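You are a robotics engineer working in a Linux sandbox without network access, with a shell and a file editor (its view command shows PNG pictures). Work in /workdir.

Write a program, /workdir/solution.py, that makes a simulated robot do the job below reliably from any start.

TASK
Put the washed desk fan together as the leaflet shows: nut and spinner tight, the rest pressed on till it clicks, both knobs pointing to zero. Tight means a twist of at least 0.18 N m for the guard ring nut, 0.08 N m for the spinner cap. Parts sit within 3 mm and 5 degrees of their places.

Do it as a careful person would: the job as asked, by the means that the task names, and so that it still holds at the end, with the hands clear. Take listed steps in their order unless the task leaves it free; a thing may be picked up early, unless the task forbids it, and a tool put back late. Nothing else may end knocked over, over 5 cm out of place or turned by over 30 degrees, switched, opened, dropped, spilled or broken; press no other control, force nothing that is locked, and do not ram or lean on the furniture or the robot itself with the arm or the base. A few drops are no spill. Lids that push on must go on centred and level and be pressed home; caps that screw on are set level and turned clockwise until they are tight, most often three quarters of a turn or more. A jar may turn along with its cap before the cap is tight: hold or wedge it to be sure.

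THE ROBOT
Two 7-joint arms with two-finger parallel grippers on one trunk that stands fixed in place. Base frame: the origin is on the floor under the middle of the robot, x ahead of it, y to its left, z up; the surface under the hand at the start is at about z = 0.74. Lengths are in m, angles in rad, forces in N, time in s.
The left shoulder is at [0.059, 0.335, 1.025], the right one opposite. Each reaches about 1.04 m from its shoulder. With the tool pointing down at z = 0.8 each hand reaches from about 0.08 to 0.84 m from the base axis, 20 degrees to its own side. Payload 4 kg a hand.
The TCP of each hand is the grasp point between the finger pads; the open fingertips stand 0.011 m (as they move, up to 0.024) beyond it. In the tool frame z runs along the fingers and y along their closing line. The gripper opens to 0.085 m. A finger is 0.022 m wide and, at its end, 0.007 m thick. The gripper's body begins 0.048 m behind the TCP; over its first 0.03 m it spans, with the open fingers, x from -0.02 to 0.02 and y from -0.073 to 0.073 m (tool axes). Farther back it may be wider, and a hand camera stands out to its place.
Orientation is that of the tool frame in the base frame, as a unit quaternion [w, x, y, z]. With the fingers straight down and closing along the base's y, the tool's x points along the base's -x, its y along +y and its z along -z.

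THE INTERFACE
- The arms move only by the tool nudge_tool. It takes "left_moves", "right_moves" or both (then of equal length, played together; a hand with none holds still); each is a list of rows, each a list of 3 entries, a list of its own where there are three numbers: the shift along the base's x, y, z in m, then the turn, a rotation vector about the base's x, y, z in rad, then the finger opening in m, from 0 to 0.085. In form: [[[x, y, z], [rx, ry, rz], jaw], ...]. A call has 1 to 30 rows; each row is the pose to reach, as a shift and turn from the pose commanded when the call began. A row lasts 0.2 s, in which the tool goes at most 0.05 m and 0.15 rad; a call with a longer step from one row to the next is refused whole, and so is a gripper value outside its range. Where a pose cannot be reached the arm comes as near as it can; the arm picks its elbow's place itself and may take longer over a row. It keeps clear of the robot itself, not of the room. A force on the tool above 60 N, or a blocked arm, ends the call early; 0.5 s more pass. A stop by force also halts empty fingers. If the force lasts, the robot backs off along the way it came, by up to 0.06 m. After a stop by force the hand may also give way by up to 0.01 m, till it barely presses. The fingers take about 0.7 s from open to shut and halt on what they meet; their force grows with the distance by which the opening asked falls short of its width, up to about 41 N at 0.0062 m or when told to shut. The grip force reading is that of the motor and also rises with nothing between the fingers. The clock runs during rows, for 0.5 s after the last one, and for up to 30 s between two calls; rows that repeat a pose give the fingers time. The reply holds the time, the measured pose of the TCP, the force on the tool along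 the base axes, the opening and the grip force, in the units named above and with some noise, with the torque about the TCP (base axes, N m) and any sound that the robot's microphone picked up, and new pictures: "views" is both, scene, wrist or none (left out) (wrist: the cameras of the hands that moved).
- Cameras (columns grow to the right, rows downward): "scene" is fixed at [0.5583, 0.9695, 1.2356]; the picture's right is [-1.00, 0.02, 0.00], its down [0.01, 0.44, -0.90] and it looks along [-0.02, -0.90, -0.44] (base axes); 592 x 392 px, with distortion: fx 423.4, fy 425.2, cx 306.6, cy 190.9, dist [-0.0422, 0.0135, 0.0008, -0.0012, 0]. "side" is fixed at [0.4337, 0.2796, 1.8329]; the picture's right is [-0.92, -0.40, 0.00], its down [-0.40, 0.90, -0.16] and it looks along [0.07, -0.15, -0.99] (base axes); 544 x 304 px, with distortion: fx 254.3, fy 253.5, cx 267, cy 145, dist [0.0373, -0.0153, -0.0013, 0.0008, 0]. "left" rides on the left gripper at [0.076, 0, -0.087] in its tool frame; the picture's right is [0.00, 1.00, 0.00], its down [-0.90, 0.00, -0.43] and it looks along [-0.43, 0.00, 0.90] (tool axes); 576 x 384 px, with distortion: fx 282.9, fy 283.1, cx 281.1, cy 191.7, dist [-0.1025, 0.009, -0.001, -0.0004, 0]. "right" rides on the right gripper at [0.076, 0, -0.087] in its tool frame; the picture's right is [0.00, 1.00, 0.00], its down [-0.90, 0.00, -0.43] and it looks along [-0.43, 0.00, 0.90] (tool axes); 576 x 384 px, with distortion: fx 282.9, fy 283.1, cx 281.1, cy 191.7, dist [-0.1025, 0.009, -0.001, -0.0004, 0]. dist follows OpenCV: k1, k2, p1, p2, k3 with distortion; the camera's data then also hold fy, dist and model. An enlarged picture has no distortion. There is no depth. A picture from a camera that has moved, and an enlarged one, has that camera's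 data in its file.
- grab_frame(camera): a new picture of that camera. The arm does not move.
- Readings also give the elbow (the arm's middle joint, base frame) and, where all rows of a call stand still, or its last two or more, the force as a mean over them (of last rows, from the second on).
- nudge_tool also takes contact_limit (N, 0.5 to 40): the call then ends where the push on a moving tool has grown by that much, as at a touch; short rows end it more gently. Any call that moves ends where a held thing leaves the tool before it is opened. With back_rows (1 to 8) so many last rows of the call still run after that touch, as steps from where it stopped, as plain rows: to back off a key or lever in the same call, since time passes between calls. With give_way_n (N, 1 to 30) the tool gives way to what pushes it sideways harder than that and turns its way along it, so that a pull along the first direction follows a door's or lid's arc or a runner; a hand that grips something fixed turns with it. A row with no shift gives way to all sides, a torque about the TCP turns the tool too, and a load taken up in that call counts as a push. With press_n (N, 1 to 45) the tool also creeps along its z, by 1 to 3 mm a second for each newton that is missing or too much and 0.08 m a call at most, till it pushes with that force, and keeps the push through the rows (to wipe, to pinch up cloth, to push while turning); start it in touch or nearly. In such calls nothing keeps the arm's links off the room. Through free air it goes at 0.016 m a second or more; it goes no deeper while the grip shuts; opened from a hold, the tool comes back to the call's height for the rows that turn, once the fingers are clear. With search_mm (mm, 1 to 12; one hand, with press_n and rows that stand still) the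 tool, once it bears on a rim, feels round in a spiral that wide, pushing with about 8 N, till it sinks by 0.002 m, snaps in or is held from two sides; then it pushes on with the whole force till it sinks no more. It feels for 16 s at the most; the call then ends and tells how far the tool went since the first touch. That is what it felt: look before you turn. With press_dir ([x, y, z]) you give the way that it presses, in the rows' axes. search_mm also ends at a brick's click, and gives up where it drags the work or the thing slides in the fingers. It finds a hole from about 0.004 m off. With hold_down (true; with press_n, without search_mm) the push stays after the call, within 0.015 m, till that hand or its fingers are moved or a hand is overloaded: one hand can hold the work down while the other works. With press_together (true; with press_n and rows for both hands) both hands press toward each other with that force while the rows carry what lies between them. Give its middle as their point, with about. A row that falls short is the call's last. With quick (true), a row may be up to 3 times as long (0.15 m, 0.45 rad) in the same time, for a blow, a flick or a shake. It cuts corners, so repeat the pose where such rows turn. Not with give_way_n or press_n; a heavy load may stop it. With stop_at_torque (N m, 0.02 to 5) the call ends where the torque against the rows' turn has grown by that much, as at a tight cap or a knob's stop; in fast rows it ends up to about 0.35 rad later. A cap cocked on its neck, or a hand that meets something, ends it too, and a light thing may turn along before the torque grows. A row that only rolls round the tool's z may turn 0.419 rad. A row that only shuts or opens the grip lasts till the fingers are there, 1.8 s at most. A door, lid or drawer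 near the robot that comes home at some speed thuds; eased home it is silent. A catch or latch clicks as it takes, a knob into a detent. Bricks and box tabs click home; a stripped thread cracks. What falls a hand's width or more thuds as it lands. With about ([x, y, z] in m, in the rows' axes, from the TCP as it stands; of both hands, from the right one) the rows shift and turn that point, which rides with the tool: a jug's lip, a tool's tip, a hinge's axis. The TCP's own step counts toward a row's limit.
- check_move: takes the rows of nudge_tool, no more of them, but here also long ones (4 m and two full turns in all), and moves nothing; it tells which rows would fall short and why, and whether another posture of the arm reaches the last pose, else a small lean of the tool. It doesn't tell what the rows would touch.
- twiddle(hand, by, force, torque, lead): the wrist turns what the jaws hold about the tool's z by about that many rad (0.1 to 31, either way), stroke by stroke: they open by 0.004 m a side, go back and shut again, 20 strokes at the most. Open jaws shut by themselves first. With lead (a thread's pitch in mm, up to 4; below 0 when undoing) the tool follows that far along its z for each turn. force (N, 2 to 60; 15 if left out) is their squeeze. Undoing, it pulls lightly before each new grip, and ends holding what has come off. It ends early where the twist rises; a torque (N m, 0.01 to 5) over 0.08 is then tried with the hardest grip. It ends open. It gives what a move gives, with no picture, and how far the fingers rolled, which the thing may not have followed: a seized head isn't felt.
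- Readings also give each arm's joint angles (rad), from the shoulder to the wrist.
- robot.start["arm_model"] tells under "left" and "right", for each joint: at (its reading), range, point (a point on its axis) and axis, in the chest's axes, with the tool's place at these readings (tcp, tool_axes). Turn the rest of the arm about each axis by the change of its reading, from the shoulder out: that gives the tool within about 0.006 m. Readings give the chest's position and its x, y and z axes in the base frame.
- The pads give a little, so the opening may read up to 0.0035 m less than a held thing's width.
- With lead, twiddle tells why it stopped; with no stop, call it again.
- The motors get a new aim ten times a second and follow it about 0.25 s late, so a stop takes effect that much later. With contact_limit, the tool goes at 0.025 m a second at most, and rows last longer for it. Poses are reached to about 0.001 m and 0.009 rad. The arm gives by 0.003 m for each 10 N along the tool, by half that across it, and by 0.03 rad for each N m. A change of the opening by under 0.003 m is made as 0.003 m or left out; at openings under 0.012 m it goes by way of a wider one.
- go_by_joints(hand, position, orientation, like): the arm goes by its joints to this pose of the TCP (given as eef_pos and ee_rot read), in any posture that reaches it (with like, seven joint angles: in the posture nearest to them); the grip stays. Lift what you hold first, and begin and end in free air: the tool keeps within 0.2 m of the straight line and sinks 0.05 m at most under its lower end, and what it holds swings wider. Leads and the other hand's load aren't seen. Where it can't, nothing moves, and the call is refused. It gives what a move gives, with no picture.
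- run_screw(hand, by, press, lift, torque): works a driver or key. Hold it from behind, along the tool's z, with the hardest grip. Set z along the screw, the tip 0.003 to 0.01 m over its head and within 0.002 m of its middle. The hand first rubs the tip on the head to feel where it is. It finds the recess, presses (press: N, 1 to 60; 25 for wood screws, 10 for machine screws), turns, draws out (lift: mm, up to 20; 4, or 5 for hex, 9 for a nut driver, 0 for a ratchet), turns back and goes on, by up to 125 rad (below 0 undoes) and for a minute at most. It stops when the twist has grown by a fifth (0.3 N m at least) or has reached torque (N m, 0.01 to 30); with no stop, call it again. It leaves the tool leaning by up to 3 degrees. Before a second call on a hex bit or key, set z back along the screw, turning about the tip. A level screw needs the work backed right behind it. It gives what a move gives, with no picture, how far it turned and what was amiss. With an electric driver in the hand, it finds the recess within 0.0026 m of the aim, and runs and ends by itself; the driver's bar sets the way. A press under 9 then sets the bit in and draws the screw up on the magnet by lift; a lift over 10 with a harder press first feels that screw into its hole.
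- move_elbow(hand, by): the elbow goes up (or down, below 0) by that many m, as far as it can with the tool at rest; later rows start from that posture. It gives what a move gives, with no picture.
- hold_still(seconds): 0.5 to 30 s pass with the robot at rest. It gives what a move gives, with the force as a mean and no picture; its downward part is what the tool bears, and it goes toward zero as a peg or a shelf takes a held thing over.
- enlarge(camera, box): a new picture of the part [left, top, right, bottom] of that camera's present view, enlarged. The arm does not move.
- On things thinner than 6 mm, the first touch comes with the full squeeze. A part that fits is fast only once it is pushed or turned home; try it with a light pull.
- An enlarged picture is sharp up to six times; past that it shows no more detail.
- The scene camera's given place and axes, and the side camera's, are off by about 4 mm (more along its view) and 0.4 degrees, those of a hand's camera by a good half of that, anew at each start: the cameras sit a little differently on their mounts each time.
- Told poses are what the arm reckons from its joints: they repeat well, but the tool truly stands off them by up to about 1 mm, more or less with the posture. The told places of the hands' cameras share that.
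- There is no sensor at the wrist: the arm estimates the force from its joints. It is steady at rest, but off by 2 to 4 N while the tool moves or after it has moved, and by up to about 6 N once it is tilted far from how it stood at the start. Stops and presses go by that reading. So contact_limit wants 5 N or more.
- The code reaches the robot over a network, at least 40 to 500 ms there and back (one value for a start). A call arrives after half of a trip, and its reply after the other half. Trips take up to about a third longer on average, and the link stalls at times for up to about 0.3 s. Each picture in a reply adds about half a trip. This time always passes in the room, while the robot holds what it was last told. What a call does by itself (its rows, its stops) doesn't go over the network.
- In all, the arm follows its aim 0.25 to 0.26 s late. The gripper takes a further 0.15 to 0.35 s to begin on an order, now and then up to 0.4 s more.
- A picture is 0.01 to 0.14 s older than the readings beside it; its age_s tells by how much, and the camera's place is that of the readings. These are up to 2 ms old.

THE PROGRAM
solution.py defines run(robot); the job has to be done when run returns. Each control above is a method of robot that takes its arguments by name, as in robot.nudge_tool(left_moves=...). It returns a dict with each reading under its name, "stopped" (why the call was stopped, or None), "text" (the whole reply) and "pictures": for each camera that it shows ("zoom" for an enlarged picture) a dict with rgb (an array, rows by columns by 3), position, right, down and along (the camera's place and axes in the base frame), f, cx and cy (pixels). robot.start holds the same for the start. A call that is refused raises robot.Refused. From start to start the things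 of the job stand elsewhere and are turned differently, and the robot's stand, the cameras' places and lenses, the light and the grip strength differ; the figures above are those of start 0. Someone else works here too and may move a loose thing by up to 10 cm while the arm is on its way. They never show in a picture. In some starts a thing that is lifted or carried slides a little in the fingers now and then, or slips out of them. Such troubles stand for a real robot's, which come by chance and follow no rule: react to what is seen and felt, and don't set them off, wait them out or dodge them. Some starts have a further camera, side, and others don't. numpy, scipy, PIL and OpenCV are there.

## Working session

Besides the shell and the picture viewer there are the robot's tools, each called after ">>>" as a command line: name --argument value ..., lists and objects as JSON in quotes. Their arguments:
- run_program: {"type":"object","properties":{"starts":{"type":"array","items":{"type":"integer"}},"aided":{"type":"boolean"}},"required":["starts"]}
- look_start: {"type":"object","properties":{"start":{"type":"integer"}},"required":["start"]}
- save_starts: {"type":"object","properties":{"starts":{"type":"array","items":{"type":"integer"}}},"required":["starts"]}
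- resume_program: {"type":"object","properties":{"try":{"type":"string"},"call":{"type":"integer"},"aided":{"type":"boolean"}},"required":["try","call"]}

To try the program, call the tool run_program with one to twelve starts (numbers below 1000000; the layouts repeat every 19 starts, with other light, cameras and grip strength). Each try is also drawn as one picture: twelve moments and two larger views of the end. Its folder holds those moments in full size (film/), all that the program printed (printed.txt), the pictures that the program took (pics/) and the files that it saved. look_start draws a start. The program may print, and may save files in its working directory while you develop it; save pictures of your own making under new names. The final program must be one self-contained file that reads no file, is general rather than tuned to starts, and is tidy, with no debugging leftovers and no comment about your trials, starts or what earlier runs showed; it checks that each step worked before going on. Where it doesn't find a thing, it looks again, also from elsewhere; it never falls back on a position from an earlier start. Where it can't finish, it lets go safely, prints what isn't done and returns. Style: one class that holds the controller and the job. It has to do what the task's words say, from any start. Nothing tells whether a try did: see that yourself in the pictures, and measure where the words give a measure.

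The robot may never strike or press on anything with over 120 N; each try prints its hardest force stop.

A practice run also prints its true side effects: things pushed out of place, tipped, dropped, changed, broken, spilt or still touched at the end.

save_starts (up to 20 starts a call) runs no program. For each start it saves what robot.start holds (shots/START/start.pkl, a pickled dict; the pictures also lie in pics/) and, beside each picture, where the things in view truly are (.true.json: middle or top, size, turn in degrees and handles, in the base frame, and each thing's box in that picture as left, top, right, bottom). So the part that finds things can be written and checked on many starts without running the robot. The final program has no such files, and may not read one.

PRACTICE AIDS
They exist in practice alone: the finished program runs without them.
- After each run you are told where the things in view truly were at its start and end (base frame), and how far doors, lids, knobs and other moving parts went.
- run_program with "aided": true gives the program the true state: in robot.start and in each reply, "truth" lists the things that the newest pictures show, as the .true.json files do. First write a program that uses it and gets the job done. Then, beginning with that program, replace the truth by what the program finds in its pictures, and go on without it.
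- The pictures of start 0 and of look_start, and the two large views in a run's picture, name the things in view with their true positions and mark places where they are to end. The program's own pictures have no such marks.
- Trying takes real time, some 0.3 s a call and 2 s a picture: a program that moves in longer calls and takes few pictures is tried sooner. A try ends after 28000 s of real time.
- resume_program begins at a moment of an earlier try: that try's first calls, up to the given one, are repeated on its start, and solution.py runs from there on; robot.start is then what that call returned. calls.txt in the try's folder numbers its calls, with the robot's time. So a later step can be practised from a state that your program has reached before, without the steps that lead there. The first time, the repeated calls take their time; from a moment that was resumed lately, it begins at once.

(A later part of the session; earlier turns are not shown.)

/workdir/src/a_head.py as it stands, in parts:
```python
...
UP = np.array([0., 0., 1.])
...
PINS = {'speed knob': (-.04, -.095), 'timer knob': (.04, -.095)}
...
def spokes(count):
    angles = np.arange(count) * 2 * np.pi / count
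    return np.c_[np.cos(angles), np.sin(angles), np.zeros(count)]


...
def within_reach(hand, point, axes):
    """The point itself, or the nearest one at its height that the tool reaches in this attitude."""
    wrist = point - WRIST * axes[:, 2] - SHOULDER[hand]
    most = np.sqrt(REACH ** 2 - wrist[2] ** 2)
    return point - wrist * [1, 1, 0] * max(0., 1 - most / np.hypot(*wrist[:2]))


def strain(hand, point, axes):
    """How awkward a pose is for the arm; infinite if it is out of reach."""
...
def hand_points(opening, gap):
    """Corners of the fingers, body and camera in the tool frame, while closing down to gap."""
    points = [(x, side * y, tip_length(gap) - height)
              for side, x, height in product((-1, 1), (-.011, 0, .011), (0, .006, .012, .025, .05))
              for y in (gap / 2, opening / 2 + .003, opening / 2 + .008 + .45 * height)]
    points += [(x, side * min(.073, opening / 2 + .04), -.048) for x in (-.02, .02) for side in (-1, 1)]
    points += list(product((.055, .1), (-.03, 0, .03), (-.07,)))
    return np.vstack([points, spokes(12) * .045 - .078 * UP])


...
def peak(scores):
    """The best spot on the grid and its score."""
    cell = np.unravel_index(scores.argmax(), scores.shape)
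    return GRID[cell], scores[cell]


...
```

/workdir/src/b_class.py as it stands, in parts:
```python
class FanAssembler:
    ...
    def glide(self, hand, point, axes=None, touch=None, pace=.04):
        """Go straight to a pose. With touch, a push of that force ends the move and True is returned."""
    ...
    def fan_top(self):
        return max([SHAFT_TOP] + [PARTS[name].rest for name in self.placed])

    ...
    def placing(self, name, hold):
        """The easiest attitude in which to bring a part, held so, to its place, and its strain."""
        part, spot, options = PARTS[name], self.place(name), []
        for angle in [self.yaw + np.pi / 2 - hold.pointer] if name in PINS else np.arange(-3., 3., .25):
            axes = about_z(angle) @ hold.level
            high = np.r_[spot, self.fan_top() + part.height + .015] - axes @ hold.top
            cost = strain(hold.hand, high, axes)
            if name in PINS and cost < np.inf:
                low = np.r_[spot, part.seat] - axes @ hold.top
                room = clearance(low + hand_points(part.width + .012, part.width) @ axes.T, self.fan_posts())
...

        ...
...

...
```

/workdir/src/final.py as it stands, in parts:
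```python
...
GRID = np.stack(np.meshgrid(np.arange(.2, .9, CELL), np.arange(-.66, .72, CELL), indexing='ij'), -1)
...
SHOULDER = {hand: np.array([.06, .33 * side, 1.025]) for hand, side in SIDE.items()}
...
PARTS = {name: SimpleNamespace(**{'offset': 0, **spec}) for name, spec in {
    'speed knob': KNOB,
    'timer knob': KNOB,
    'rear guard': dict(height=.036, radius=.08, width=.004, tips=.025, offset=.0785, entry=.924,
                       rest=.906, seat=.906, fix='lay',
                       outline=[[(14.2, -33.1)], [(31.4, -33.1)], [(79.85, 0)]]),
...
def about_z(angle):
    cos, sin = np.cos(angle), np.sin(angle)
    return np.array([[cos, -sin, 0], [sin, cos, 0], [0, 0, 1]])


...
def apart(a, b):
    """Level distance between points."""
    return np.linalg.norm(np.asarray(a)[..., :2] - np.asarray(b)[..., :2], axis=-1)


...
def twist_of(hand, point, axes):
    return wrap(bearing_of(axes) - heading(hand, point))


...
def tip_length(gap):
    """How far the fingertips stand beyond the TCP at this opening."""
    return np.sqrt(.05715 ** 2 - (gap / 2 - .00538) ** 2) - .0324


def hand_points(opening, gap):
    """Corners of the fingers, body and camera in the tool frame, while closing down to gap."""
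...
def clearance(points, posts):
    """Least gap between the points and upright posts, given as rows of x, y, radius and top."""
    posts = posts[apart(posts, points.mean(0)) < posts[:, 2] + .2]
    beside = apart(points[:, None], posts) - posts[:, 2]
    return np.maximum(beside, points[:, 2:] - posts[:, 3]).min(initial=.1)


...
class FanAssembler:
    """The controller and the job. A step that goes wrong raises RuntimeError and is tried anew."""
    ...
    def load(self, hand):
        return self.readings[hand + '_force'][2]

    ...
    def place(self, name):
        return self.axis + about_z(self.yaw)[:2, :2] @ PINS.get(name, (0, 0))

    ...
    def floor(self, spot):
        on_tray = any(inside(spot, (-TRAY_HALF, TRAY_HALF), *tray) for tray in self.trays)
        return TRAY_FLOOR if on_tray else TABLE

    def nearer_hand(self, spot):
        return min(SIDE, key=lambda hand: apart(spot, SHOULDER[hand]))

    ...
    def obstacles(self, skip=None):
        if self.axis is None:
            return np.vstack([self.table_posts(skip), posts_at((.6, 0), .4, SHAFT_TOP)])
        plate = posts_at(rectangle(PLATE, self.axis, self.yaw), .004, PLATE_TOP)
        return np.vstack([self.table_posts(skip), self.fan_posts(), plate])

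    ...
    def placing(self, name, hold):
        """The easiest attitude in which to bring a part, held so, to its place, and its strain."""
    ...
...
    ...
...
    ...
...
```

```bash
                cost += 200 * max(0, .025 - room) if room > .012 else np.inf
            options.append((cost, axes))
        return min(options, key=lambda option: option[0])

    def plan_grasp(self, name, hand, top, pointer):
        """The best way to hold a part: the tool's attitude, and where the part's top lies in the tool."""
        part, posts, best = PARTS[name], self.obstacles(name), (np.inf, None)
        body, deep = hand_points(part.width + .012, part.width), top[2] - part.height + part.tips
        heights = [deep] + [TRAY_RIM + .002] * (deep < TRAY_RIM < top[2] - .006)
        for lean, tips, side in product((0., .15, .3, .42), heights, (1, -1) if part.offset else (0,)):
            level = attitude(0, lean)
            over = tips + tip_length(part.width) * np.cos(lean) + .011 * np.sin(lean) - top[2]
            tcp = over * UP - np.array([np.tan(lean) * (over + (top[2] - tips) / 2), side * part.offset, 0])
            hold = SimpleNamespace(name=name, hand=hand, level=level, top=-tcp @ level, pointer=0., gap=None)
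            onward = self.placing(name, hold)[0]
            for bearing in np.arange(-np.pi, np.pi, np.pi / 30):
                axes, point = about_z(bearing) @ level, top + about_z(bearing) @ tcp
                cost = strain(hand, point + .06 * UP, axes) + 4 * lean + 1.5 * (tips > deep)
                if cost >= best[0]:
                    continue
                hold = SimpleNamespace(**{**vars(hold), 'pointer': pointer - bearing})
                if name in PINS:
                    onward = self.placing(name, hold)[0]
                cost += min(onward, 12)
                if cost < best[0]:
                    room = clearance(point + body @ axes.T, posts)
                    cost += 800 * max(0, .005 - room) + 20 * (room < 0)
                    best = min(best, (cost, (hold, axes)), key=lambda option: option[0])
        if best[1] is None:
            raise RuntimeError(f'the {name} is out of reach')
        return best[1]

    def descend(self, hand, point, axes, touch=10):
        """Come down on a pose in short steps, each of which corrects the last one's error."""
        for over in (.006, .003, 0):
            if self.glide(hand, point + over * UP, axes, touch):
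                return True
        return False

    def pick(self, name):
        """Take a loose part, and note how it lies in the fingers."""
        part = PARTS[name]
        hand, top, pointer = self.locate(name)
        hold, axes = self.plan_grasp(name, hand, top, pointer)
        self.jaw[hand] = part.width + .012
        self.hover(hand, top, axes, max(.84, top[2] + .07))
        seen = self.measure(hand, part.outline, top)
        if not seen or apart(seen.top, top) > .004:
            raise RuntimeError(f'the {name} is no longer where it was seen')
        point = seen.top - axes @ hold.top
        self.travel(hand, point + .05 * UP, axes)
        if self.descend(hand, point, axes):
            tips = self.tcp(hand) + tip_length(self.gap(hand)) * axes[:, 2]
            self.bumps.append(posts_at(tips + np.outer([-1, 1], axes[:, 1]) * (self.gap(hand) / 2 + .004),
                                       .008, tips[2]))
            raise RuntimeError(f'the fingers met something beside the {name}')
        hold.top[[0, 2]] = ((seen.top - self.tcp(hand)) @ self.axes(hand))[[0, 2]]
        self.grip(hand, 0.)
        if abs(self.gap(hand) - part.width + .0005) > .003:
            raise RuntimeError(f'the fingers did not close on the {name}')
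        hold.gap, hold.level, hold.view = self.gap(hand), self.axes(hand), None
        hold.pointer = pointer_angle(seen.pic, seen.top) if name in PINS else 0.
        hold.pointer = pointer if hold.pointer is None else hold.pointer
        self.hold = hold
        self.check_hold()
        self.sightings[name][:] = 0
        self.rise(hand, .05)

    def check_hold(self):
        """See how the held part lies in the fingers, and follow it if it has slid since the grip."""
        hold, part = self.hold, PARTS[self.hold.name]
        tcp, axes = self.tcp(hold.hand), self.axes(hold.hand)
        seen = self.measure(hold.hand, part.outline, tcp + axes @ hold.top, hinge=axes[:, 1])
        if not seen:
            raise RuntimeError(f'the {hold.name} does not lie in the fingers as it should')
        top, level = (seen.top - tcp) @ axes, spin(-seen.tilt * axes[:, 1]) @ axes
        lean = np.arcsin(level[2, 0])
        if hold.view is None:
            hold.view = top, lean
        slide, swing = top - hold.view[0], lean - hold.view[1]
        if np.linalg.norm(slide) > .001 or abs(swing) > .05:
            hold.top, hold.level, hold.view = hold.top + slide, hold.level @ spin([0, swing, 0]), (top, lean)

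    def release(self, hand):
        self.hold = None
        self.grip(hand, min(OPEN, self.gap(hand) + .012))
        self.rise(hand, .04)

    def put_down(self):
        """Set the held part down on a free spot of a tray."""
        hold, part = self.hold, PARTS[self.hold.name]
        posts, here = self.obstacles(), self.tcp(hold.hand)
        spots = [spot for spot in GRID[::8, ::8].reshape(-1, 2)
                 if self.floor(spot) == TRAY_FLOOR and apart(spot, SHOULDER[hold.hand]) < .66]
        spot = max(spots, key=lambda spot: min(clearance(np.r_[spot, TABLE][None], posts[posts[:, 3] > TABLE]), .1)
                   - .1 * apart(spot, here))
        axes = about_z(heading(hold.hand, spot) - bearing_of(hold.level)) @ hold.level
        point = np.r_[spot, TRAY_FLOOR + part.height] - axes @ hold.top
        self.travel(hold.hand, point + .06 * UP, axes)
        self.glide(hold.hand, point - .002 * UP, axes, touch=8)
        self.sightings[hold.name][apart(GRID, spot) < CELL] = .5
        self.release(hold.hand)

    def shift_base(self):
        """Move the bare base to where both arms can work over it, if it does not stand so."""
        def excess(spot):
            near, far = sorted(apart(spot, shoulder) for shoulder in SHOULDER.values())
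            return 3 * max(0, near - .645) + max(0, far - .68)

        def free(spot):
            edge = rectangle(PLATE, spot, self.yaw)
            return edge[:, 0].min() > front and clearance(np.c_[edge, np.full(len(edge), TABLE)], posts) > .006

        if excess(self.axis) < .03 or not self.trays:
            return
        posts = self.table_posts() * [1, 1, 1, 2]
        front = min(centre[0] for centre, _ in self.trays) - TRAY_HALF[0] - .02
        goals = sorted((self.axis + shift for shift in product(np.arange(-.2, .01, .01), np.arange(-.1, .11, .01))),
                       key=lambda spot: excess(spot) + .05 * apart(spot, self.axis))
        goal = next((spot for spot in goals if all(
            free(spot + (self.axis - spot) * share) for share in (0, .2, .4, .6))), self.axis)
        if excess(goal) > excess(self.axis) - .02:
            return
        hand, boss = self.nearer_hand(self.axis), np.r_[self.axis, BOSS_TOP]
        axes = attitude(heading(hand, boss), .3)
        self.take_turn(hand)
        self.jaw[hand] = .05
        self.hover(hand, boss, axes, .97)
        seen = self.measure(hand, BOSS, boss)
        if not seen:
            raise RuntimeError('the base is no longer where it was seen')
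        point = seen.top - .006 * UP - .014 * axes[:, 2]
        self.glide(hand, within_reach(hand, point + .075 * UP, axes), axes)
        if self.descend(hand, point, axes):
            raise RuntimeError('the fingers met something on the way to the base')
        self.grip(hand, 0.)
        if abs(self.gap(hand) - .0265) > .003:
            raise RuntimeError('the fingers did not close on the base')
        end = point + np.r_[goal - self.axis, 0]
        self.glide(hand, point + .012 * UP, axes, pace=.004)
        self.glide(hand, end + .012 * UP, axes, pace=.012)
        self.glide(hand, end - .002 * UP, axes, pace=.003)
        self.axis = goal
        self.grip(hand, .05)
        self.rise(hand, .08)
        self.sightings['speed disc'][:] = 0
        self.sightings['speed disc'][apart(GRID, self.place('speed knob')) < CELL] = .3
        self.find_fan()

    # Fitting the parts

    def sight_place(self, name):
        """With the part in hand, look past it at where it goes."""
        hold, part = self.hold, PARTS[name]
        cost, axes = self.placing(name, hold)
        if cost == np.inf:
            raise RuntimeError(f'the {name} cannot be brought to its place as it is held')
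        outline, height = (DISC, PLATE_TOP) if name in PINS else self.summit()
        target = np.r_[self.place(name), height]
        self.hover(hold.hand, target, axes, self.fan_top() + part.height + .018 - (axes @ hold.top)[2])
        seen = self.measure(hold.hand, outline, target)
        if not seen or (name in PINS and apart(seen.top, target) > .003):
            raise RuntimeError('the fan is no longer where it was seen')
        self.axis = self.axis + (seen.top - target)[:2]

    def insert(self, name):
        """Lower the held part onto its mate until it rests there."""
        hold, part, hand = self.hold, PARTS[name], self.hold.hand

        def pose(height):
            axes = self.placing(name, hold)[1]
            return np.r_[self.place(name), height] - axes @ hold.top, axes

        def proud():
            return (self.tcp(hand) + self.axes(hand) @ hold.top)[2] - part.rest

        self.glide(hand, *pose(self.fan_top() + part.height + .015))
        if self.glide(hand, *pose(part.entry + .012), touch=10):
            raise RuntimeError(f'the {name} met something over its place')
        self.check_hold()
        if self.descend(hand, *pose(part.entry + .002)):
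            raise RuntimeError(f'the {name} met something over its place')
        self.glide(hand, *pose(part.rest - .003), touch=7)
        if proud() > part.entry - part.rest - .002:
            self.nudge(hand, [(np.zeros(3), np.zeros(3))] * 4, press_n=10, search_mm=3, press_dir=[0, 0, -1])
        if proud() > max(part.entry - part.rest - .002, .003):
            raise RuntimeError(f'the {name} did not go onto its place')

    def push(self, hand, force):
        """Bear down step by step until a snap is heard or the force is reached, and ease off again."""
        snaps, depth = self.snaps, 0.
        while self.snaps == snaps and self.load(hand) < force and depth < .06:
            step = .003 if self.load(hand) < force - 5 else .0015
            if self.nudge(hand, [(-step * UP / 2, np.zeros(3))] + [(-step * UP, np.zeros(3))] * 3):
                return
            depth += step
        self.nudge(hand, [(depth * share * UP, np.zeros(3)) for share in (.25, .5, .75, 1, 1)])

    def inspect(self, hand, name, axes=None):
        """Look down on a part that was put on the fan; fails if it is not on its place."""
        part = PARTS[name]
        top = np.r_[self.place(name), part.seat if name in self.done else part.rest]
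        self.hover(hand, top, self.axes(hand) if axes is None else axes, max(top[2] + .07, .96))
        seen = self.measure(hand, part.outline, top, depth=True)
        if not seen or apart(seen.top, top) > .004:
            raise RuntimeError(f'the {name} does not show on its place')
        return seen

    def over(self, name):
        """The hand and attitude, as upright as may be, with which to work on a placed part."""
        part, options = PARTS[name], []
        for hand, lean, bearing in product(SIDE, (0., .15, .3), np.arange(-3., 3.2, .1)):
            axes, top = attitude(bearing, lean), np.r_[self.place(name), part.seat]
            cost = strain(hand, np.r_[top[:2], max(top[2] + .035, .96)], axes) + 30 * lean
            if name in PINS and cost < np.inf:
                points = top + .01 * UP + hand_points(part.width + .012, part.width) @ axes.T
                cost += 400 * max(0, .025 - clearance(points, self.fan_posts()[:4]))
            options.append((cost + .5 * (apart(self.tcp(hand), top) > .2), hand, axes))
        return min(options, key=lambda option: option[0])[1:]

    def press(self, name):
        """Press a part home with the shut fingertips."""
        hand, axes = self.over(name)
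        self.take_turn(hand)
        self.jaw[hand] = 0.
        self.inspect(hand, name, axes)
        corner = axes @ [-.011 * (axes[2, 0] > .05), 0, tip_length(0)]
        point = np.r_[self.place(name), PARTS[name].seat] - corner
        self.glide(hand, within_reach(hand, np.r_[point[:2], self.tcp(hand)[2]], axes), axes)
        self.glide(hand, point - .006 * UP, axes, touch=8)
        self.push(hand, 52)
        self.rise(hand, .04)

    def screw(self, name):
        """Run a threaded part down and tighten it."""
        part, (hand, axes) = PARTS[name], self.over(name)
        self.take_turn(hand)
        self.jaw[hand] = part.width + .012
        self.inspect(hand, name, axes)
        outline, height = (BOSS, BOSS_TOP) if name == 'ring nut' else self.summit()
        seen = self.measure(hand, outline, np.r_[self.axis, height])
        if not seen:
            raise RuntimeError('the fan is no longer where it was seen')
        self.axis = seen.top[:2]
        point = np.r_[self.axis, part.rest - part.height + .005 + tip_length(part.width)]
        self.glide(hand, within_reach(hand, np.r_[self.axis, self.tcp(hand)[2]], axes), axes)
        if self.descend(hand, point, axes):
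            raise RuntimeError(f'the fingers met something beside the {name}')
        turned, tight = 0., 0
        while tight < 2:
            reply = self.call('twiddle', hand=hand, by=2. if tight else 12., force=15, lead=1.,
                              torque=.2 if name == 'ring nut' else .14)
            self.jaw[hand] = self.gap(hand)
            turned += reply['fingers rolled']
            tight = tight + 1 if 'twist' in (reply['stopped'] or '') else 0
            if turned > 70:
                raise RuntimeError(f'the {name} turns without getting tight')
        if name == 'ring nut':
            self.tighten(hand, axes)
        self.rise(hand, .05)

    def tighten(self, hand, axes):
        """Give the nut its last turn while pressing down, which keeps the base from turning along."""
        self.glide(hand, self.tcp(hand), axes)
        for _ in range(3):
            self.grip(hand, 0.)
            steps = [(np.zeros(3), -.03 * max(0, k - 4) * UP) for k in range(22)]
            start = self.tcp(hand)
            stopped = self.nudge(hand, steps, press_n=12, stop_at_torque=.4)
            self.glide(hand, start + .0 * UP)
            self.grip(hand, PARTS['ring nut'].width + .012)
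            if stopped and 'torque' in stopped:
                return
            self.glide(hand, start, axes)
        raise RuntimeError('the ring nut did not get tight')

    def fit(self, name):
        """Bring one part to its place and make it fast."""
        part, snaps = PARTS[name], self.snaps
        if name not in self.placed:
            self.pick(name)
            hand = self.hold.hand
            self.sight_place(name)
            self.insert(name)
            if part.fix == 'press' and self.snaps == snaps:
                self.push(hand, 18)
            self.placed.append(name)
            self.release(hand)
        if part.fix == 'press' and self.snaps == snaps:
            self.press(name)
            if self.snaps == snaps:
                raise RuntimeError(f'the {name} did not click')
        if part.fix == 'screw':
            self.screw(name)
        self.done.append(name)
        hand = min(SIDE, key=lambda hand: apart(self.tcp(hand), self.axis))
        self.inspect(hand, name)

    def recover(self):
        """After a trouble: put down what is held, lift the hands clear, and find the fan again."""
        for hand in SIDE:
            if self.tcp(hand)[2] < 1.02:
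                if not self.holding(hand):
                    self.grip(hand, min(OPEN, self.gap(hand) + .012))
                self.rise(hand, .06)
        if self.hold:
            self.put_down()
        self.find_fan()

    def attempt(self, step, *arguments):
        for tries in range(5):
            try:
                if tries:
                    self.recover()
                return step(*arguments)
            except (RuntimeError, self.robot.Refused) as trouble:
                print(f'Trouble: {trouble}.')
        raise RuntimeError('one step failed again and again')

    def run(self):
        try:
            self.attempt(self.survey)
            self.attempt(self.find_fan)
            self.attempt(self.calibrate, ('ring nut', 'rear guard'))
            self.attempt(self.calibrate, ('rotor', 'front guard'))
            self.attempt(self.find_fan)
            self.attempt(self.shift_base)
            for name in PARTS:
                self.attempt(self.fit, name)
        except RuntimeError as trouble:
            print(f'Giving up: {trouble}.')
        for hand in SIDE:
            self.park(hand)
        missing = [name for name in PARTS if name not in self.done]
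        print('Not done: ' + ', '.join(missing) + '.' if missing else 'The fan is assembled.')


def run(robot):
    FanAssembler(robot).run()
EOF
cat > dev_hooks.py <<'EOF'


# ---------------- DEV HOOKS ----------------
import pickle as _pk, time as _time, traceback as _tb, builtins as _bi
_LOG = []; _REC = []; _TRUTH = {}
np.set_printoptions(precision=4, suppress=True, linewidth=250)
def _log(s, *a): _LOG.append('%6.1f #%d ' % (s.readings['time_s'], s.ncalls) + ' '.join(str(x) for x in a))
_NAMES = {'rear guard': 'rear fan guard', 'ring nut': 'guard ring nut', 'rotor': 'fan rotor', 'spinner': 'spinner cap', 'front guard': 'front fan guard'}
_fit = fit_outline
_CUR = [None]
def fit_outline(pic, outline, centre, span=.008, **kw):
    r = _fit(pic, outline, centre, span, **kw); s = _CUR[0]
    who = [f.name for f in _tb.extract_stack()[:-1] if f.name not in ('w', 'measure')][-1]
    nm = next((n for n, p in PARTS.items() if p.outline is outline), 'disc' if outline is DISC else 'boss' if outline is BOSS else '?')
    _log(s, '    fit[%d]' % len(_REC), who, nm, np.round(r[0], 4), 'd', np.round((r[0] - centre) * 1e3, 1), 'tilt %.3f share %.2f' % r[1:3])
    _REC.append(dict(pic=dict(pic, rgb=cv2.imencode('.jpg', pic['rgb'], [1, 95])[1]), outline=outline, centre=centre, span=span, kw=kw, r=r, who=who, nm=nm))
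    return r
class Dev(FanAssembler):
    ncalls = 0
    def call(s, control, **a):
        r = FanAssembler.call(s, control, **a); s.ncalls += 1
        for l in r['text'].splitlines():
            if 'heard' in l: _log(s, '  ***', l)
        h = a.get('hand') or ('left' if 'left_moves' in a else 'right')
        if control in ('nudge_tool', 'twiddle'):
            opt = {k: v for k, v in a.items() if 'moves' not in k and k != 'hand'}
            extra = {k: r[k] for k in ('fingers rolled', 'strokes') if k in r}
            _log(s, '      .', h, s.tcp(h), 'F', r[h + '_force'], 'Tz', r[h + '_wrist_torque'][2], 'gap', s.gap(h), 'q7', r[h + '_joint angles'][6], opt or '', extra or '', ('STOP ' + r['stopped'][:150]) if r['stopped'] else '')
        tr = r.get('truth')
        for t in (tr['things'] if isinstance(tr, dict) else tr or []): _TRUTH[t['name']] = t
        return r
def _wrap(name):
    f = getattr(FanAssembler, name)
    def w(s, *a, **k):
        _log(s, '>', name, *[x for x in a if isinstance(x, (str, int, float))])
        try: r = f(s, *a, **k)
        except Exception as e:
            if not getattr(e, 'logged', 0): e.logged = 1; _log(s, '!!', name, repr(e))
            raise
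        if name == 'plan_grasp': _log(s, '  plan lean %.2f twist %.2f' % (np.arcsin(r[1][2, 0]), twist_of(a[1], a[2], r[1])), 'top', r[0].top)
        if name == 'calibrate': _log(s, '  mount', {h: np.round(v * 1e3, 1) for h, v in s.mount_error.items()})
        if name in ('find_fan', 'sight_place'): _log(s, '  axis', s.axis, 'yaw %.1f' % np.degrees(s.yaw))
        if name == 'survey': _log(s, '  trays', s.trays)
        if name == 'check_hold': _log(s, '  hold', s.hold.top, 'lean %.3f' % np.arcsin(s.hold.level[2, 0]), 'view', s.hold.view)
        if name == 'insert': _log(s, '  proud %.1f' % (((s.tcp(s.hold.hand) + s.axes(s.hold.hand) @ s.hold.top)[2] - PARTS[a[0]].rest) * 1e3), 'off', np.round(((s.tcp(s.hold.hand) + s.axes(s.hold.hand) @ s.hold.top)[:2] - s.place(a[0])) * 1e3, 1))
        if name == 'fit':
            for n in (_NAMES.get(a[0], a[0]), 'desk fan base'):
                if n in _TRUTH: _log(s, '  TRUE', n, *[_TRUTH[n][k] for k in ('centre', 'yaw', 'tilt', 'foot_top_z')])
        return r
    setattr(Dev, name, w)
for _n in ('survey find_fan calibrate shift_base fit pick plan_grasp check_hold sight_place insert push press screw tighten inspect put_down recover release').split():
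    if hasattr(FanAssembler, _n): _wrap(_n)
def run(robot):
    s = _CUR[0] = Dev(robot); t = _time.process_time()
    try: s.run()
    except BaseException: _LOG.append(_tb.format_exc()); print(_tb.format_exc()[-700:])
    finally:
        _log(s, 'cpu %.0f' % (_time.process_time() - t)); open('log.txt', 'w').write('\n'.join(_LOG) + '\n'); _pk.dump(_REC, open('rec.pkl', 'wb'))
EOF
cat > /workdir/build.sh <<'EOF'
#!/bin/bash
cd /workdir
cat src/a_head.py src/b_class.py > src/final.py
if [ "$1" = final ]; then cp src/final.py solution.py; else cat src/final.py src/dev_hooks.py $2 > solution.py; fi
python3 -c "import solution" && wc -l solution.py
EOF
chmod +x /workdir/build.sh; /workdir/build.sh
```

```text
1135 solution.py
```

```bash
cd /workdir && wc -l src/*.py solution.py && cat > dev/plan_test.py <<'EOF'
import sys,json,glob,time; sys.path[:0]=['src']
from final import *
np.set_printoptions(precision=3,suppress=True,linewidth=200)
NAMES={'rear guard':'rear fan guard','ring nut':'guard ring nut','rotor':'fan rotor','spinner':'spinner cap','front guard':'front fan guard'}
def truth(k):
    T={}
    for f in glob.glob('shots/%d/pics/*.true.json'%k):
        t=json.load(open(f))
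        for x in (t['things'] if isinstance(t,dict) else t): T[x['name']+('' if 'tray' not in x['name'] else 'LR'[x['centre'][1]<.05])]=x
    return T
class R: start={'left_eef_pos':[.4,.4,1.1],'right_eef_pos':[.4,-.4,1.1]}
class Stop(Exception): pass
for k in range(19):
    T=truth(k); s=FanAssembler(R); b=T['desk fan base']; s.yaw=np.radians(b['yaw']); s.axis=np.array(b['centre'][:2])+about_z(s.yaw)[:2,1]*.03
    s.trays=[(np.array(T[n]['centre'][:2]),np.radians(T[n]['yaw']+90)) for n in T if 'tray' in n]
    for n in PARTS: s.sightings[n][:]=np.exp(-apart(GRID,T[NAMES.get(n,n)]['centre'])*100)
    a0=s.axis.copy()
    def tt(h):
        f=sys._getframe(1).f_locals; s.axis=f['goal']; raise Stop
    s.take_turn=tt
    try: s.shift_base()
    except Stop: pass
    out='%2d shift %s d %.3f %.3f |'%(k,s.axis-a0,*[apart(s.axis,x) for x in SHOULDER.values()]); t0=time.time()
    for n,p in PARTS.items():
        t=T[NAMES.get(n,n)]; top=np.r_[t['centre'][:2],t['foot_top_z'][1]]; h=s.nearer_hand(top)
        assert abs(s.floor(top)-t['foot_top_z'][0])<.001,(k,n)
        hold,axes=s.plan_grasp(n,h,top,np.radians(t['yaw']+90)); c,ax=s.placing(n,hold); pt=top-axes@hold.top
        room=clearance(pt+hand_points(p.width+.012,p.width)@axes.T,s.obstacles(n)); tips=pt[2]-tip_length(p.width)*axes[2,2]*-1-.011*axes[2,0]
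        out+=' %s%s l%.0f%s r%.0f t%.1f>%s'%(n[:2],h[0].upper(),axes[2,0]*10,'s' if tips>top[2]-p.height+p.tips+.001 else '',room*1e3,twist_of(h,pt,axes),'%.1f'%twist_of(h,s.place(n),ax) if c<99 else 'INF')
        s.placed.append(n)
        if p.fix!='lay':
            hh,aa=s.over(n); out+='(%s%.0f)'%(hh[0],aa[2,0]*10)
        out+=' |'
    print(out,'%.0fs'%(time.time()-t0))
EOF
python3 dev/plan_test.py
```

```text
   415 src/a_head.py
   662 src/b_class.py
    58 src/dev_hooks.py
  1077 src/final.py
  1135 solution.py
  3347 totalTraceback (most recent call last):
  File "/workdir/dev/plan_test.py", line 27, in <module>
    hold,axes=s.plan_grasp(n,h,top,np.radians(t['yaw']+90)); c,ax=s.placing(n,hold); pt=top-axes@hold.top
              ~~~~~~~~~~~~^^^^^^^^^^^^^^^^^^^^^^^^^^^^^^^^^
  File "/workdir/src/final.py", line 747, in plan_grasp
    heights = [deep] + [TRAY_RIM + .002] * (deep < TRAY_RIM < top[2] - .006)
                       ~~~~~~~~~~~~~~~~~~^~~~~~~~~~~~~~~~~~~~~~~~~~~~~~~~~~~
TypeError: can't multiply sequence by non-int of type 'numpy.bool'
```

```bash
cd /workdir && sed -i 's/heights = \[deep\] + \[TRAY_RIM + .002\] \* (deep < TRAY_RIM < top\[2\] - .006)/heights = [deep, TRAY_RIM + .002] if deep < TRAY_RIM < top[2] - .006 else [deep]/' src/b_class.py && ./build.sh && python3 dev/plan_test.py
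```

```text
1135 solution.py
 0 shift [-0.06 -0.01] d 0.632 0.679 | spL l0 r5 t1.0>INF(r3) | tiL l4 r20 t0.9>-1.1(l1) | reL l0 r18 t0.0>0.2 | riL l0 r5 t1.3>-0.0(l0) | roR l1 r34 t-0.0>-0.1 | spR l1 r8 t-0.0>-0.1(l0) | frR l1 r49 t-0.0>-0.1(l0) | huL l0 r11 t0.0>-0.0(l0) | 0s
 1 shift [0. 0.] d 0.528 0.673 | spL l4 r6 t1.3>-0.7(l0) | tiL l0 r21 t1.4>1.8(l0) | reL l0 r20 t0.0>-0.1 | riL l0 r6 t1.4>-0.1(l0) | roR l1 r29 t-0.0>-0.0 | spR l1 r5 t0.8>-0.0(l0) | frR l1 r49 t-0.0>-0.0(l0) | huL l0 r2 t0.0>-0.1(l0) | 0s
 2 shift [-0.11 -0.06] d 0.638 0.708 | spL l3 r20 t0.2>0.3(l0) | tiL l3 r9 t0.7>-0.5(r0) | reL l0 r18 t0.1>0.2 | riL l0 r7 t-1.5>-0.1(l0) | roR l1 r32 t0.0>-0.1 | spR l1 r5 t1.4>-0.1(l0) | frR l3 r49 t0.0>-0.1(l0) | huL l0 r2 t0.0>-0.1(l0) | 0s
 3 shift [-0.02 -0.02] d 0.662 0.645 | spL l0s r2 t-0.3>INF(r3) | tiL l4s r6 t-0.5>-1.2(l1) | reL l0 r49 t-0.0>-0.4 | riL l0 r6 t-0.0>0.1(r0) | roR l0 r27 t0.0>-0.0 | spR l0 r7 t1.4>-0.0(r0) | frR l1 r49 t0.0>-0.0(r0) | huL l1 r11 t-0.0>0.1(r0) | 0s
 4 shift [0. 0.] d 0.625 0.707 | spL l1 r5 t-0.0>-1.0(r0) | tiL l0 r5 t1.0>-1.8(l0) | reL l0 r18 t0.0>0.2 | riL l0 r8 t0.0>-0.1(l0) | roR l1 r31 t0.0>-0.1 | spR l4 r5 t-1.6>-0.1(l0) | frR l3 r49 t0.1>-0.1(l0) | huL l0 r6 t1.1>-0.1(l0) | 1s
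 5 shift [0. 0.] d 0.669 0.629 | spL l3 r14 t-1.7>-0.5(r0) | tiL l0 r5 t1.0>-1.7(l0) | reL l0 r18 t-0.0>0.6 | riL l1 r7 t-1.0>0.1(r0) | roR l0 r35 t-0.0>0.0 | spR l0s r2 t0.0>0.0(r0) | frR l0 r50 t-0.0>0.0(r0) | huL l1 r11 t-0.0>0.1(r0) | 1s
 6 shift [0. 0.] d 0.530 0.688 | spL l0 r3 t1.1>0.2(l0) | tiL l0s r2 t1.2>0.2(l0) | reL l0 r48 t0.0>-0.1 | riL l0 r7 t-0.0>0.1(l0) | roR l1 r27 t-0.0>-0.0 | spR l1s r4 t0.4>-0.0(l0) | frR l1 r49 t0.0>-0.0(l0) | huL l0 r7 t-0.0>0.1(l0) | 1s
 7 shift [0. 0.] d 0.647 0.666 | spL l1 r0 t2.0>-0.2(r0) | tiL l0 r8 t0.0>INF(r1) | reL l0 r61 t-0.0>-0.2 | riL l0 r7 t0.0>0.0(l0) | roR l1 r35 t0.0>-0.1 | spR l1 r18 t0.0>-0.1(l0) | frR l1 r49 t-0.0>-0.1(l0) | huL l1 r4 t0.1>0.0(l0) | 0s
 8 shift [0. 0.] d 0.593 0.624 | spL l3 r8 t1.1>-0.7(r0) | tiL l4 r6 t0.3>0.7(l0) | reL l0 r25 t0.0>-0.2 | riL l0 r6 t-0.9>0.0(r0) | roR l0 r27 t-0.0>-0.1 | spR l0 r18 t0.0>-0.1(r0) | frR l0 r48 t-0.0>-0.1(r0) | huL l0 r5 t-1.2>0.0(r0) | 0s
 9 shift [0. 0.] d 0.627 0.550 | spL l3 r13 t-0.7>-0.0(l0) | tiL l0 r6 t1.6>-0.8(l0) | reL l0 r51 t-0.0>-0.1 | riL l0 r5 t-1.3>-0.1(r0) | roR l0 r34 t0.0>0.0 | spR l4 r5 t-1.1>0.0(r0) | frR l0 r49 t-0.0>0.0(r0) | huL l3 r5 t-1.6>-0.1(r0) | 1s
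10 shift [0. 0.] d 0.592 0.625 | spL l1 r12 t2.2>-0.6(r1) | tiL l0 r3 t0.1>0.6(l0) | reL l0 r18 t0.0>0.0 | riL l0 r9 t1.5>0.0(r0) | roR l0 r28 t0.0>-0.1 | spR l0 r5 t1.2>-0.1(r0) | frR l0 r49 t0.0>-0.1(r0) | huL l0 r21 t-0.0>0.0(r0) | 0s
11 shift [0. 0.] d 0.659 0.635 | spL l3s r5 t-2.4>0.9(r0) | tiL l0 r22 t1.9>-1.8(l0) | reL l0 r23 t-0.0>-0.4 | riL l0 r6 t1.7>0.1(r0) | roR l0 r24 t-0.0>-0.0 | spR l0 r7 t1.0>-0.0(r0) | frR l0 r50 t0.0>-0.0(r0) | huL l1 r3 t-1.8>0.1(r0) | 1s
12 shift [0. 0.] d 0.612 0.674 | spL l4 r6 t-1.0>-0.9(r0) | tiL l3 r20 t-0.8>1.4(r0) | reL l0 r18 t-0.0>0.2 | riL l3s r5 t-0.8>-0.0(l0) | roR l1 r26 t-0.0>-0.1 | spR l1 r17 t0.0>-0.1(l0) | frR l1 r49 t-0.0>-0.1(l0) | huL l0 r4 t0.1>-0.0(l0) | 1s
13 shift [-0.06 -0.01] d 0.670 0.644 | spL l3 r8 t-1.7>-0.6(r0) | tiL l4 r6 t-0.9>-0.1(l0) | reL l0 r18 t-0.0>0.6 | riL l1 r6 t1.6>0.1(r0) | roR l0 r35 t-0.0>0.0 | spR l0 r4 t0.4>0.0(r0) | frR l1 r49 t-0.0>0.0(r0) | huL l1 r11 t-0.1>0.1(r0) | 1s
14 shift [0. 0.] d 0.623 0.695 | spL l0 r12 t0.0>INF(l1) | tiL l1 r4 t0.1>0.1(l1) | reL l0 r49 t-0.0>-0.1 | riL l0 r34 t0.1>-0.1(l0) | roR l1 r25 t0.0>-0.1 | spR l1 r6 t0.9>-0.1(l0) | frR l3 r48 t0.0>-0.1(l0) | huL l0 r2 t-0.0>-0.1(l0) | 0s
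15 shift [-0.08 -0.02] d 0.633 0.680 | spL l0 r8 t1.4>0.4(l0) | tiL l4 r6 t-1.1>-0.7(l0) | reL l0 r18 t-0.0>0.2 | riL l0 r6 t0.0>-0.0(l0) | roR l1 r28 t0.0>-0.1 | spR l1 r16 t0.0>-0.1(l0) | frR l1 r49 t0.0>-0.1(l0) | huL l0 r10 t-0.0>-0.0(l0) | 0s
16 shift [0. 0.] d 0.494 0.645 | spL l0 r5 t-0.6>-1.5(l0) | tiL l0 r6 t1.5>1.0(l0) | reL l0 r18 t-0.0>0.2 | riL l0 r6 t1.3>-0.1(r0) | roR l0 r21 t0.0>-0.0 | spR l0 r9 t0.7>-0.0(l0) | frR l1 r48 t0.0>-0.0(l0) | huL l0 r22 t0.0>-0.1(l0) | 0s
17 shift [0. 0.] d 0.675 0.655 | spL l3 r7 t-0.9>1.2(r0) | tiL l3 r10 t-1.7>0.1(l0) | reL l0 r23 t0.0>-0.7 | riL l1 r7 t-1.0>0.0(r0) | roR l0 r31 t0.0>0.0 | spR l0 r5 t-1.5>0.0(r0) | frR l1 r49 t0.0>0.0(r0) | huL l1 r20 t0.0>0.0(r0) | 0sTraceback (most recent call last):
  File "/workdir/dev/plan_test.py", line 26, in <module>
    assert abs(s.floor(top)-t['foot_top_z'][0])<.001,(k,n)
           ^^^^^^^^^^^^^^^^^^^^^^^^^^^^^^^^^^^^^^^^^
AssertionError: (18, 'speed knob')
```

```bash
cd /workdir && python3 - <<'EOF'
import re
p='src/a_head.py'; s=open(p).read()
s=s.replace("    return np.vstack([points, spokes(12) * .045 - .078 * UP])","    return np.vstack([points] + [spokes(12) * .043 - back * UP for back in (.078, .105, .135, .17)])")
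open(p,'w').write(s)
p='src/b_class.py'; s=open(p).read()
s=s.replace("+ 4 * lean + 1.5 * (tips > deep)","+ 12 * lean + 1.5 * (tips > deep)")
s=s.replace("room = clearance(point + body @ axes.T, posts)\n                    cost += 800","room = clearance(point + .003 * UP + body @ axes.T, posts)\n                    cost += 800")
open(p,'w').write(s)
EOF
./build.sh; cat > /tmp/q.py <<'EOF'
exec(open('dev/plan_test.py').read().split('for k in range(19)')[0])
for k in range(19):
    T=truth(k); b=T['desk fan base']; yaw=np.radians(b['yaw']); ax=np.array(b['centre'][:2])+about_z(yaw)[:2,1]*.03
    pins=[ax+about_z(yaw)[:2,:2]@v for v in PINS.values()]
    L=[t for n,t in T.items() if 'leaflet' in n.lower()][0]
    print(k,'yaw %4.0f'%b['yaw'],'axis',ax,'dL',np.array([apart(p,SHOULDER['left']) for p in pins]),'dR',np.array([apart(p,SHOULDER['right']) for p in pins]),'trays',[np.array(T[n]['centre'][:2]) for n in sorted(T) if 'tray' in n],'leaf',L['centre'],L['yaw'])
print(L); T=truth(18); print(T['speed knob'],T['fan drying trayL'])
EOF
python3 /tmp/q.py
```

```text
1135 solution.pyTraceback (most recent call last):
  File "/tmp/q.py", line 5, in <module>
    L=[t for n,t in T.items() if 'leaflet' in n.lower()][0]
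      ~~~~~~~~~~~~~~~~~~~~~~~~~~~~~~~~~~~~~~~~~~~~~~~~~~^^^
IndexError: list index out of range
```

```bash
cd /workdir && sed -i "s/L=\[t for n,t in T.items() if 'leaflet' in n.lower()\]\[0\]/L=[t for n,t in T.items() if t['foot_top_z'][1]>.99][0]/" /tmp/q.py && python3 /tmp/q.py | sed 's/array//g'
```

```text
Traceback (most recent call last):
  File "/tmp/q.py", line 5, in <module>
    L=[t for n,t in T.items() if t['foot_top_z'][1]>.99][0]
      ~~~~~~~~~~~~~~~~~~~~~~~~~~~~~~~~~~~~~~~~~~~~~~~~~~^^^
IndexError: list index out of range
```

```bash
cd /workdir && sed -i "s/L=\[t for n,t in T.items() if t\['foot_top_z'\]\[1\]>.99\]\[0\]/L=([t for n,t in T.items() if t['foot_top_z'][1]>.99]+[dict(centre=0,yaw=0)])[0]/" /tmp/q.py && echo "print(list(T))" >> /tmp/q.py && python3 /tmp/q.py | sed 's/array//g'
```

```text
0 yaw   89 axis [0.685 0.057] dL [0.785 0.758] dR [0.798 0.837] trays [([0.622, 0.393]), ([ 0.621, -0.201])] leaf 0 0Traceback (most recent call last):
  File "/tmp/q.py", line 5, in <module>
    L=([t for n,t in T.items() if t['foot_top_z'][1]>.99]+[dict(centre=0,yaw=0)])[0]
                                  ~^^^^^^^^^^^^^^
KeyError: 'foot_top_z'
```

```bash
cd /workdir && cat > /tmp/q.py <<'EOF'
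exec(open('dev/plan_test.py').read().split('for k in range(19)')[0])
for k in range(19):
    T=truth(k); b=T['desk fan base']; yaw=np.radians(b['yaw']); ax=np.array(b['centre'][:2])+about_z(yaw)[:2,1]*.03
    pins=[ax+about_z(yaw)[:2,:2]@v for v in PINS.values()]
    print(k,'yaw %4.0f'%b['yaw'],'axis',ax,'dL',np.array([apart(p,SHOULDER['left']) for p in pins]),'dR',np.array([apart(p,SHOULDER['right']) for p in pins]),'trays',*[np.array(T[n]['centre'][:2]) for n in sorted(T) if 'tray' in n])
T=truth(18); print(T['speed knob'],T['fan drying trayL']); print(list(truth(1)))
EOF
python3 /tmp/q.py
```

```text
0 yaw   89 axis [0.685 0.057] dL [0.785 0.758] dR [0.798 0.837] trays [0.622 0.393] [ 0.621 -0.201]
1 yaw -168 axis [0.549 0.132] dL [0.518 0.445] dR [0.759 0.695] trays [0.522 0.43 ] [ 0.526 -0.131]
2 yaw -111 axis [0.753 0.131] dL [0.632 0.624] dR [0.816 0.747] trays [0.673 0.431] [ 0.663 -0.167]
3 yaw  103 axis [0.644 0.003] dL [0.767 0.719] dR [0.755 0.775] trays [0.623 0.261] [ 0.616 -0.301]
4 yaw  -89 axis [0.634 0.083] dL [0.522 0.56 ] dR [0.657 0.606] trays [0.572 0.386] [ 0.582 -0.204]
5 yaw  -84 axis [ 0.618 -0.04 ] dL [0.571 0.628] dR [0.56  0.526] trays [0.572 0.28 ] [ 0.577 -0.277]
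6 yaw  100 axis [0.556 0.146] dL [0.632 0.597] dR [0.749 0.789] trays [0.527 0.419] [ 0.515 -0.143]
7 yaw   39 axis [0.627 0.019] dL [0.723 0.75 ] dR [0.646 0.723] trays [0.575 0.294] [ 0.576 -0.297]
8 yaw  -94 axis [0.571 0.029] dL [0.49  0.532] dR [0.583 0.526] trays [0.522 0.33 ] [ 0.532 -0.232]
9 yaw  -73 axis [ 0.544 -0.069] dL [0.544 0.617] dR [0.468 0.449] trays [0.473 0.236] [ 0.475 -0.345]
10 yaw   91 axis [0.571 0.03 ] dL [0.694 0.658] dR [0.687 0.727] trays [0.568 0.338] [ 0.571 -0.259]
11 yaw  -90 axis [ 0.616 -0.024] dL [0.558 0.606] dR [0.576 0.532] trays [0.526 0.221] [ 0.537 -0.34 ]
12 yaw -108 axis [0.61  0.061] dL [0.513 0.526] dR [0.657 0.588] trays [0.522 0.33 ] [ 0.515 -0.212]
13 yaw  -90 axis [ 0.688 -0.016] dL [0.615 0.658] dR [0.64  0.599] trays [0.622 0.28 ] [ 0.624 -0.298]
14 yaw   87 axis [0.627 0.073] dL [0.726 0.7  ] dR [0.751 0.795] trays [0.624 0.39 ] [ 0.622 -0.187]
15 yaw  170 axis [0.706 0.066] dL [0.724 0.644] dR [0.852 0.797] trays [0.626 0.36 ] [ 0.629 -0.175]
16 yaw   91 axis [0.512 0.129] dL [0.598 0.569] dR [0.691 0.741] trays [0.472 0.434] [ 0.462 -0.153]
17 yaw  -88 axis [ 0.637 -0.021] dL [0.574 0.624] dR [0.592 0.552] trays [0.572 0.296] [ 0.574 -0.314]
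18 yaw -105 axis [0.73  0.124] dL [0.606 0.609] dR [0.784 0.718] trays [ 0.638 -0.181]Traceback (most recent call last):
  File "/tmp/q.py", line 6, in <module>
    T=truth(18); print(T['speed knob'],T['fan drying trayL']); print(list(truth(1)))
                                       ~^^^^^^^^^^^^^^^^^^^^
KeyError: 'fan drying trayL'
```

```bash
cd /workdir && python3 - <<'EOF'
p='src/b_class.py'; s=open(p).read()
s=s.replace("""            return 3 * max(0, near - .645) + max(0, far - .68)
""","""            pins = max(min(apart(self.place(name) + spot - self.axis, shoulder) for shoulder in knob_side)
                       for name in PINS)
            return 3 * max(0, near - .645) + max(0, far - .68) + 2 * max(0, pins - .69)
""".replace("""max(min(apart(self.place(name) + spot - self.axis, shoulder) for shoulder in knob_side)
                       for name in PINS)""","""max(apart(self.place(name) + spot - self.axis,
                             SHOULDER[self.nearer_hand(peak(self.sightings[name])[0])]) for name in PINS)"""))
s=s.replace("""            high = np.r_[spot, self.fan_top() + part.height + .015] - axes @ hold.top
            cost = strain(hold.hand, high, axes)
""","""            height = part.entry if name in PINS else self.fan_top() + part.height
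            cost = strain(hold.hand, np.r_[spot, height + .015] - axes @ hold.top, axes)
""")
s=s.replace("""        self.glide(hand, *pose(self.fan_top() + part.height + .015))
""","""        point, axes = pose(self.fan_top() + part.height + .015)
        self.glide(hand, within_reach(hand, point, axes), axes)
""")
s=s.replace("cost = strain(hand, np.r_[top[:2], max(top[2] + .035, .96)], axes) + 30 * lean","cost = strain(hand, top + .035 * UP, axes) + 30 * lean")
open(p,'w').write(s)
EOF
./build.sh; sed -i 's/^    assert.*//; s/^        assert.*/        pass/' dev/plan_test.py; python3 dev/plan_test.py | cut -c1-125
```

```text
1138 solution.py
 0 shift [-0.1   0.02] d 0.583 0.664 | spL l0 r5 t1.0>0.1(l0) | tiL l0 r16 t2.1>0.0(l0) | reL l0 r18 t0.0>0.2 | riL l0 r4 t-1
 1 shift [0. 0.] d 0.528 0.673 | spL l3 r4 t1.3>-0.7(l0) | tiL l0 r21 t1.4>1.8(r0) | reL l0 r20 t0.0>-0.1 | riL l0 r6 t1.4>-0
 2 shift [-0.11 -0.06] d 0.638 0.708 | spL l0 r13 t-1.3>-1.2(r0) | tiL l0 r14 t-1.0>-2.2(r0) | reL l0 r18 t0.1>0.2 | riL l0 r
 3 shift [-0.09 -0.  ] d 0.592 0.596 | spL l0s r2 t-0.5>0.1(r0) | tiL l0 r7 t1.7>1.0(l0) | reL l0 r49 t-0.0>-0.2 | riL l0 r6 
 4 shift [0. 0.] d 0.625 0.707 | spL l1 r5 t-0.0>-1.0(r0) | tiL l0 r5 t1.0>-1.8(l0) | reL l0 r18 t0.0>0.2 | riL l0 r8 t0.0>-0
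 5 shift [0. 0.] d 0.669 0.629 | spL l0 r13 t-1.8>-0.6(r0) | tiL l0 r5 t1.0>-1.7(l0) | reL l0 r18 t-0.0>0.6 | riL l0 r6 t-1.0
 6 shift [0. 0.] d 0.530 0.688 | spL l0 r3 t1.1>0.2(l0) | tiL l0s r2 t1.2>0.2(l0) | reL l0 r48 t0.0>-0.1 | riL l0 r7 t-0.0>0.
 7 shift [-0.06  0.02] d 0.585 0.627 | spL l0 r7 t1.4>-0.8(l0) | tiL l0 r10 t1.1>-0.6(l0) | reL l0 r61 t-0.0>-0.2 | riL l0 r7
 8 shift [0. 0.] d 0.593 0.624 | spL l0 r8 t0.9>-0.8(r0) | tiL l0 r22 t-2.1>-1.7(l0) | reL l0 r25 t0.0>-0.2 | riL l0 r6 t-0.9
 9 shift [0. 0.] d 0.627 0.550 | spL l0 r16 t-0.8>-0.1(l0) | tiL l0 r6 t1.6>-0.8(l0) | reL l0 r51 t-0.0>-0.1 | riL l0 r5 t-1.
10 shift [0. 0.] d 0.592 0.625 | spL l0 r10 t2.4>-0.4(r0) | tiL l0 r3 t0.2>0.7(l0) | reL l0 r18 t0.0>0.0 | riL l0 r9 t1.5>0.0
11 shift [0. 0.] d 0.659 0.635 | spL l0s r2 t0.8>-2.2(r0) | tiL l0 r22 t1.9>-1.8(l0) | reL l0 r23 t-0.0>-0.4 | riL l0 r6 t1.7
12 shift [0. 0.] d 0.612 0.674 | spL l0 r5 t-1.3>-1.2(r0) | tiL l0 r29 t1.9>-2.2(r0) | reL l0 r18 t-0.0>0.2 | riL l0s r2 t-0.
13 shift [-0.06 -0.01] d 0.670 0.644 | spL l0 r9 t-1.8>-0.7(r0) | tiL l0 r10 t-1.3>-0.5(l0) | reL l0 r18 t-0.0>0.6 | riL l0 r
14 shift [-0.04 -0.  ] d 0.587 0.663 | spL l0 r12 t0.0>0.1(l0) | tiL l0 r5 t0.2>0.2(l0) | reL l0 r49 t-0.0>-0.0 | riL l0 r34 
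15 shift [-0.08 -0.02] d 0.633 0.680 | spL l0 r8 t1.4>0.4(l0) | tiL l0s r2 t1.0>1.4(l0) | reL l0 r18 t-0.0>0.2 | riL l0 r6 t0
16 shift [0. 0.] d 0.494 0.645 | spL l0s r2 t0.6>-0.4(l0) | tiL l0 r6 t1.5>1.0(l0) | reL l0 r18 t-0.0>0.2 | riL l0 r7 t1.3>-0
17 shift [0. 0.] d 0.675 0.655 | spL l0 r9 t2.0>-2.2(r0) | tiL l3 r10 t-1.7>0.1(l0) | reL l0 r23 t0.0>-0.7 | riL l0 r6 t-1.0>
18 shift [-0.11 -0.07] d 0.624 0.679 | spL l0 r11 t-1.1>-1.1(r0) | tiL l0 r16 t-0.3>1.5(r0) | reL l0 r98 t-0.0>0.2 | riL l0 r
```

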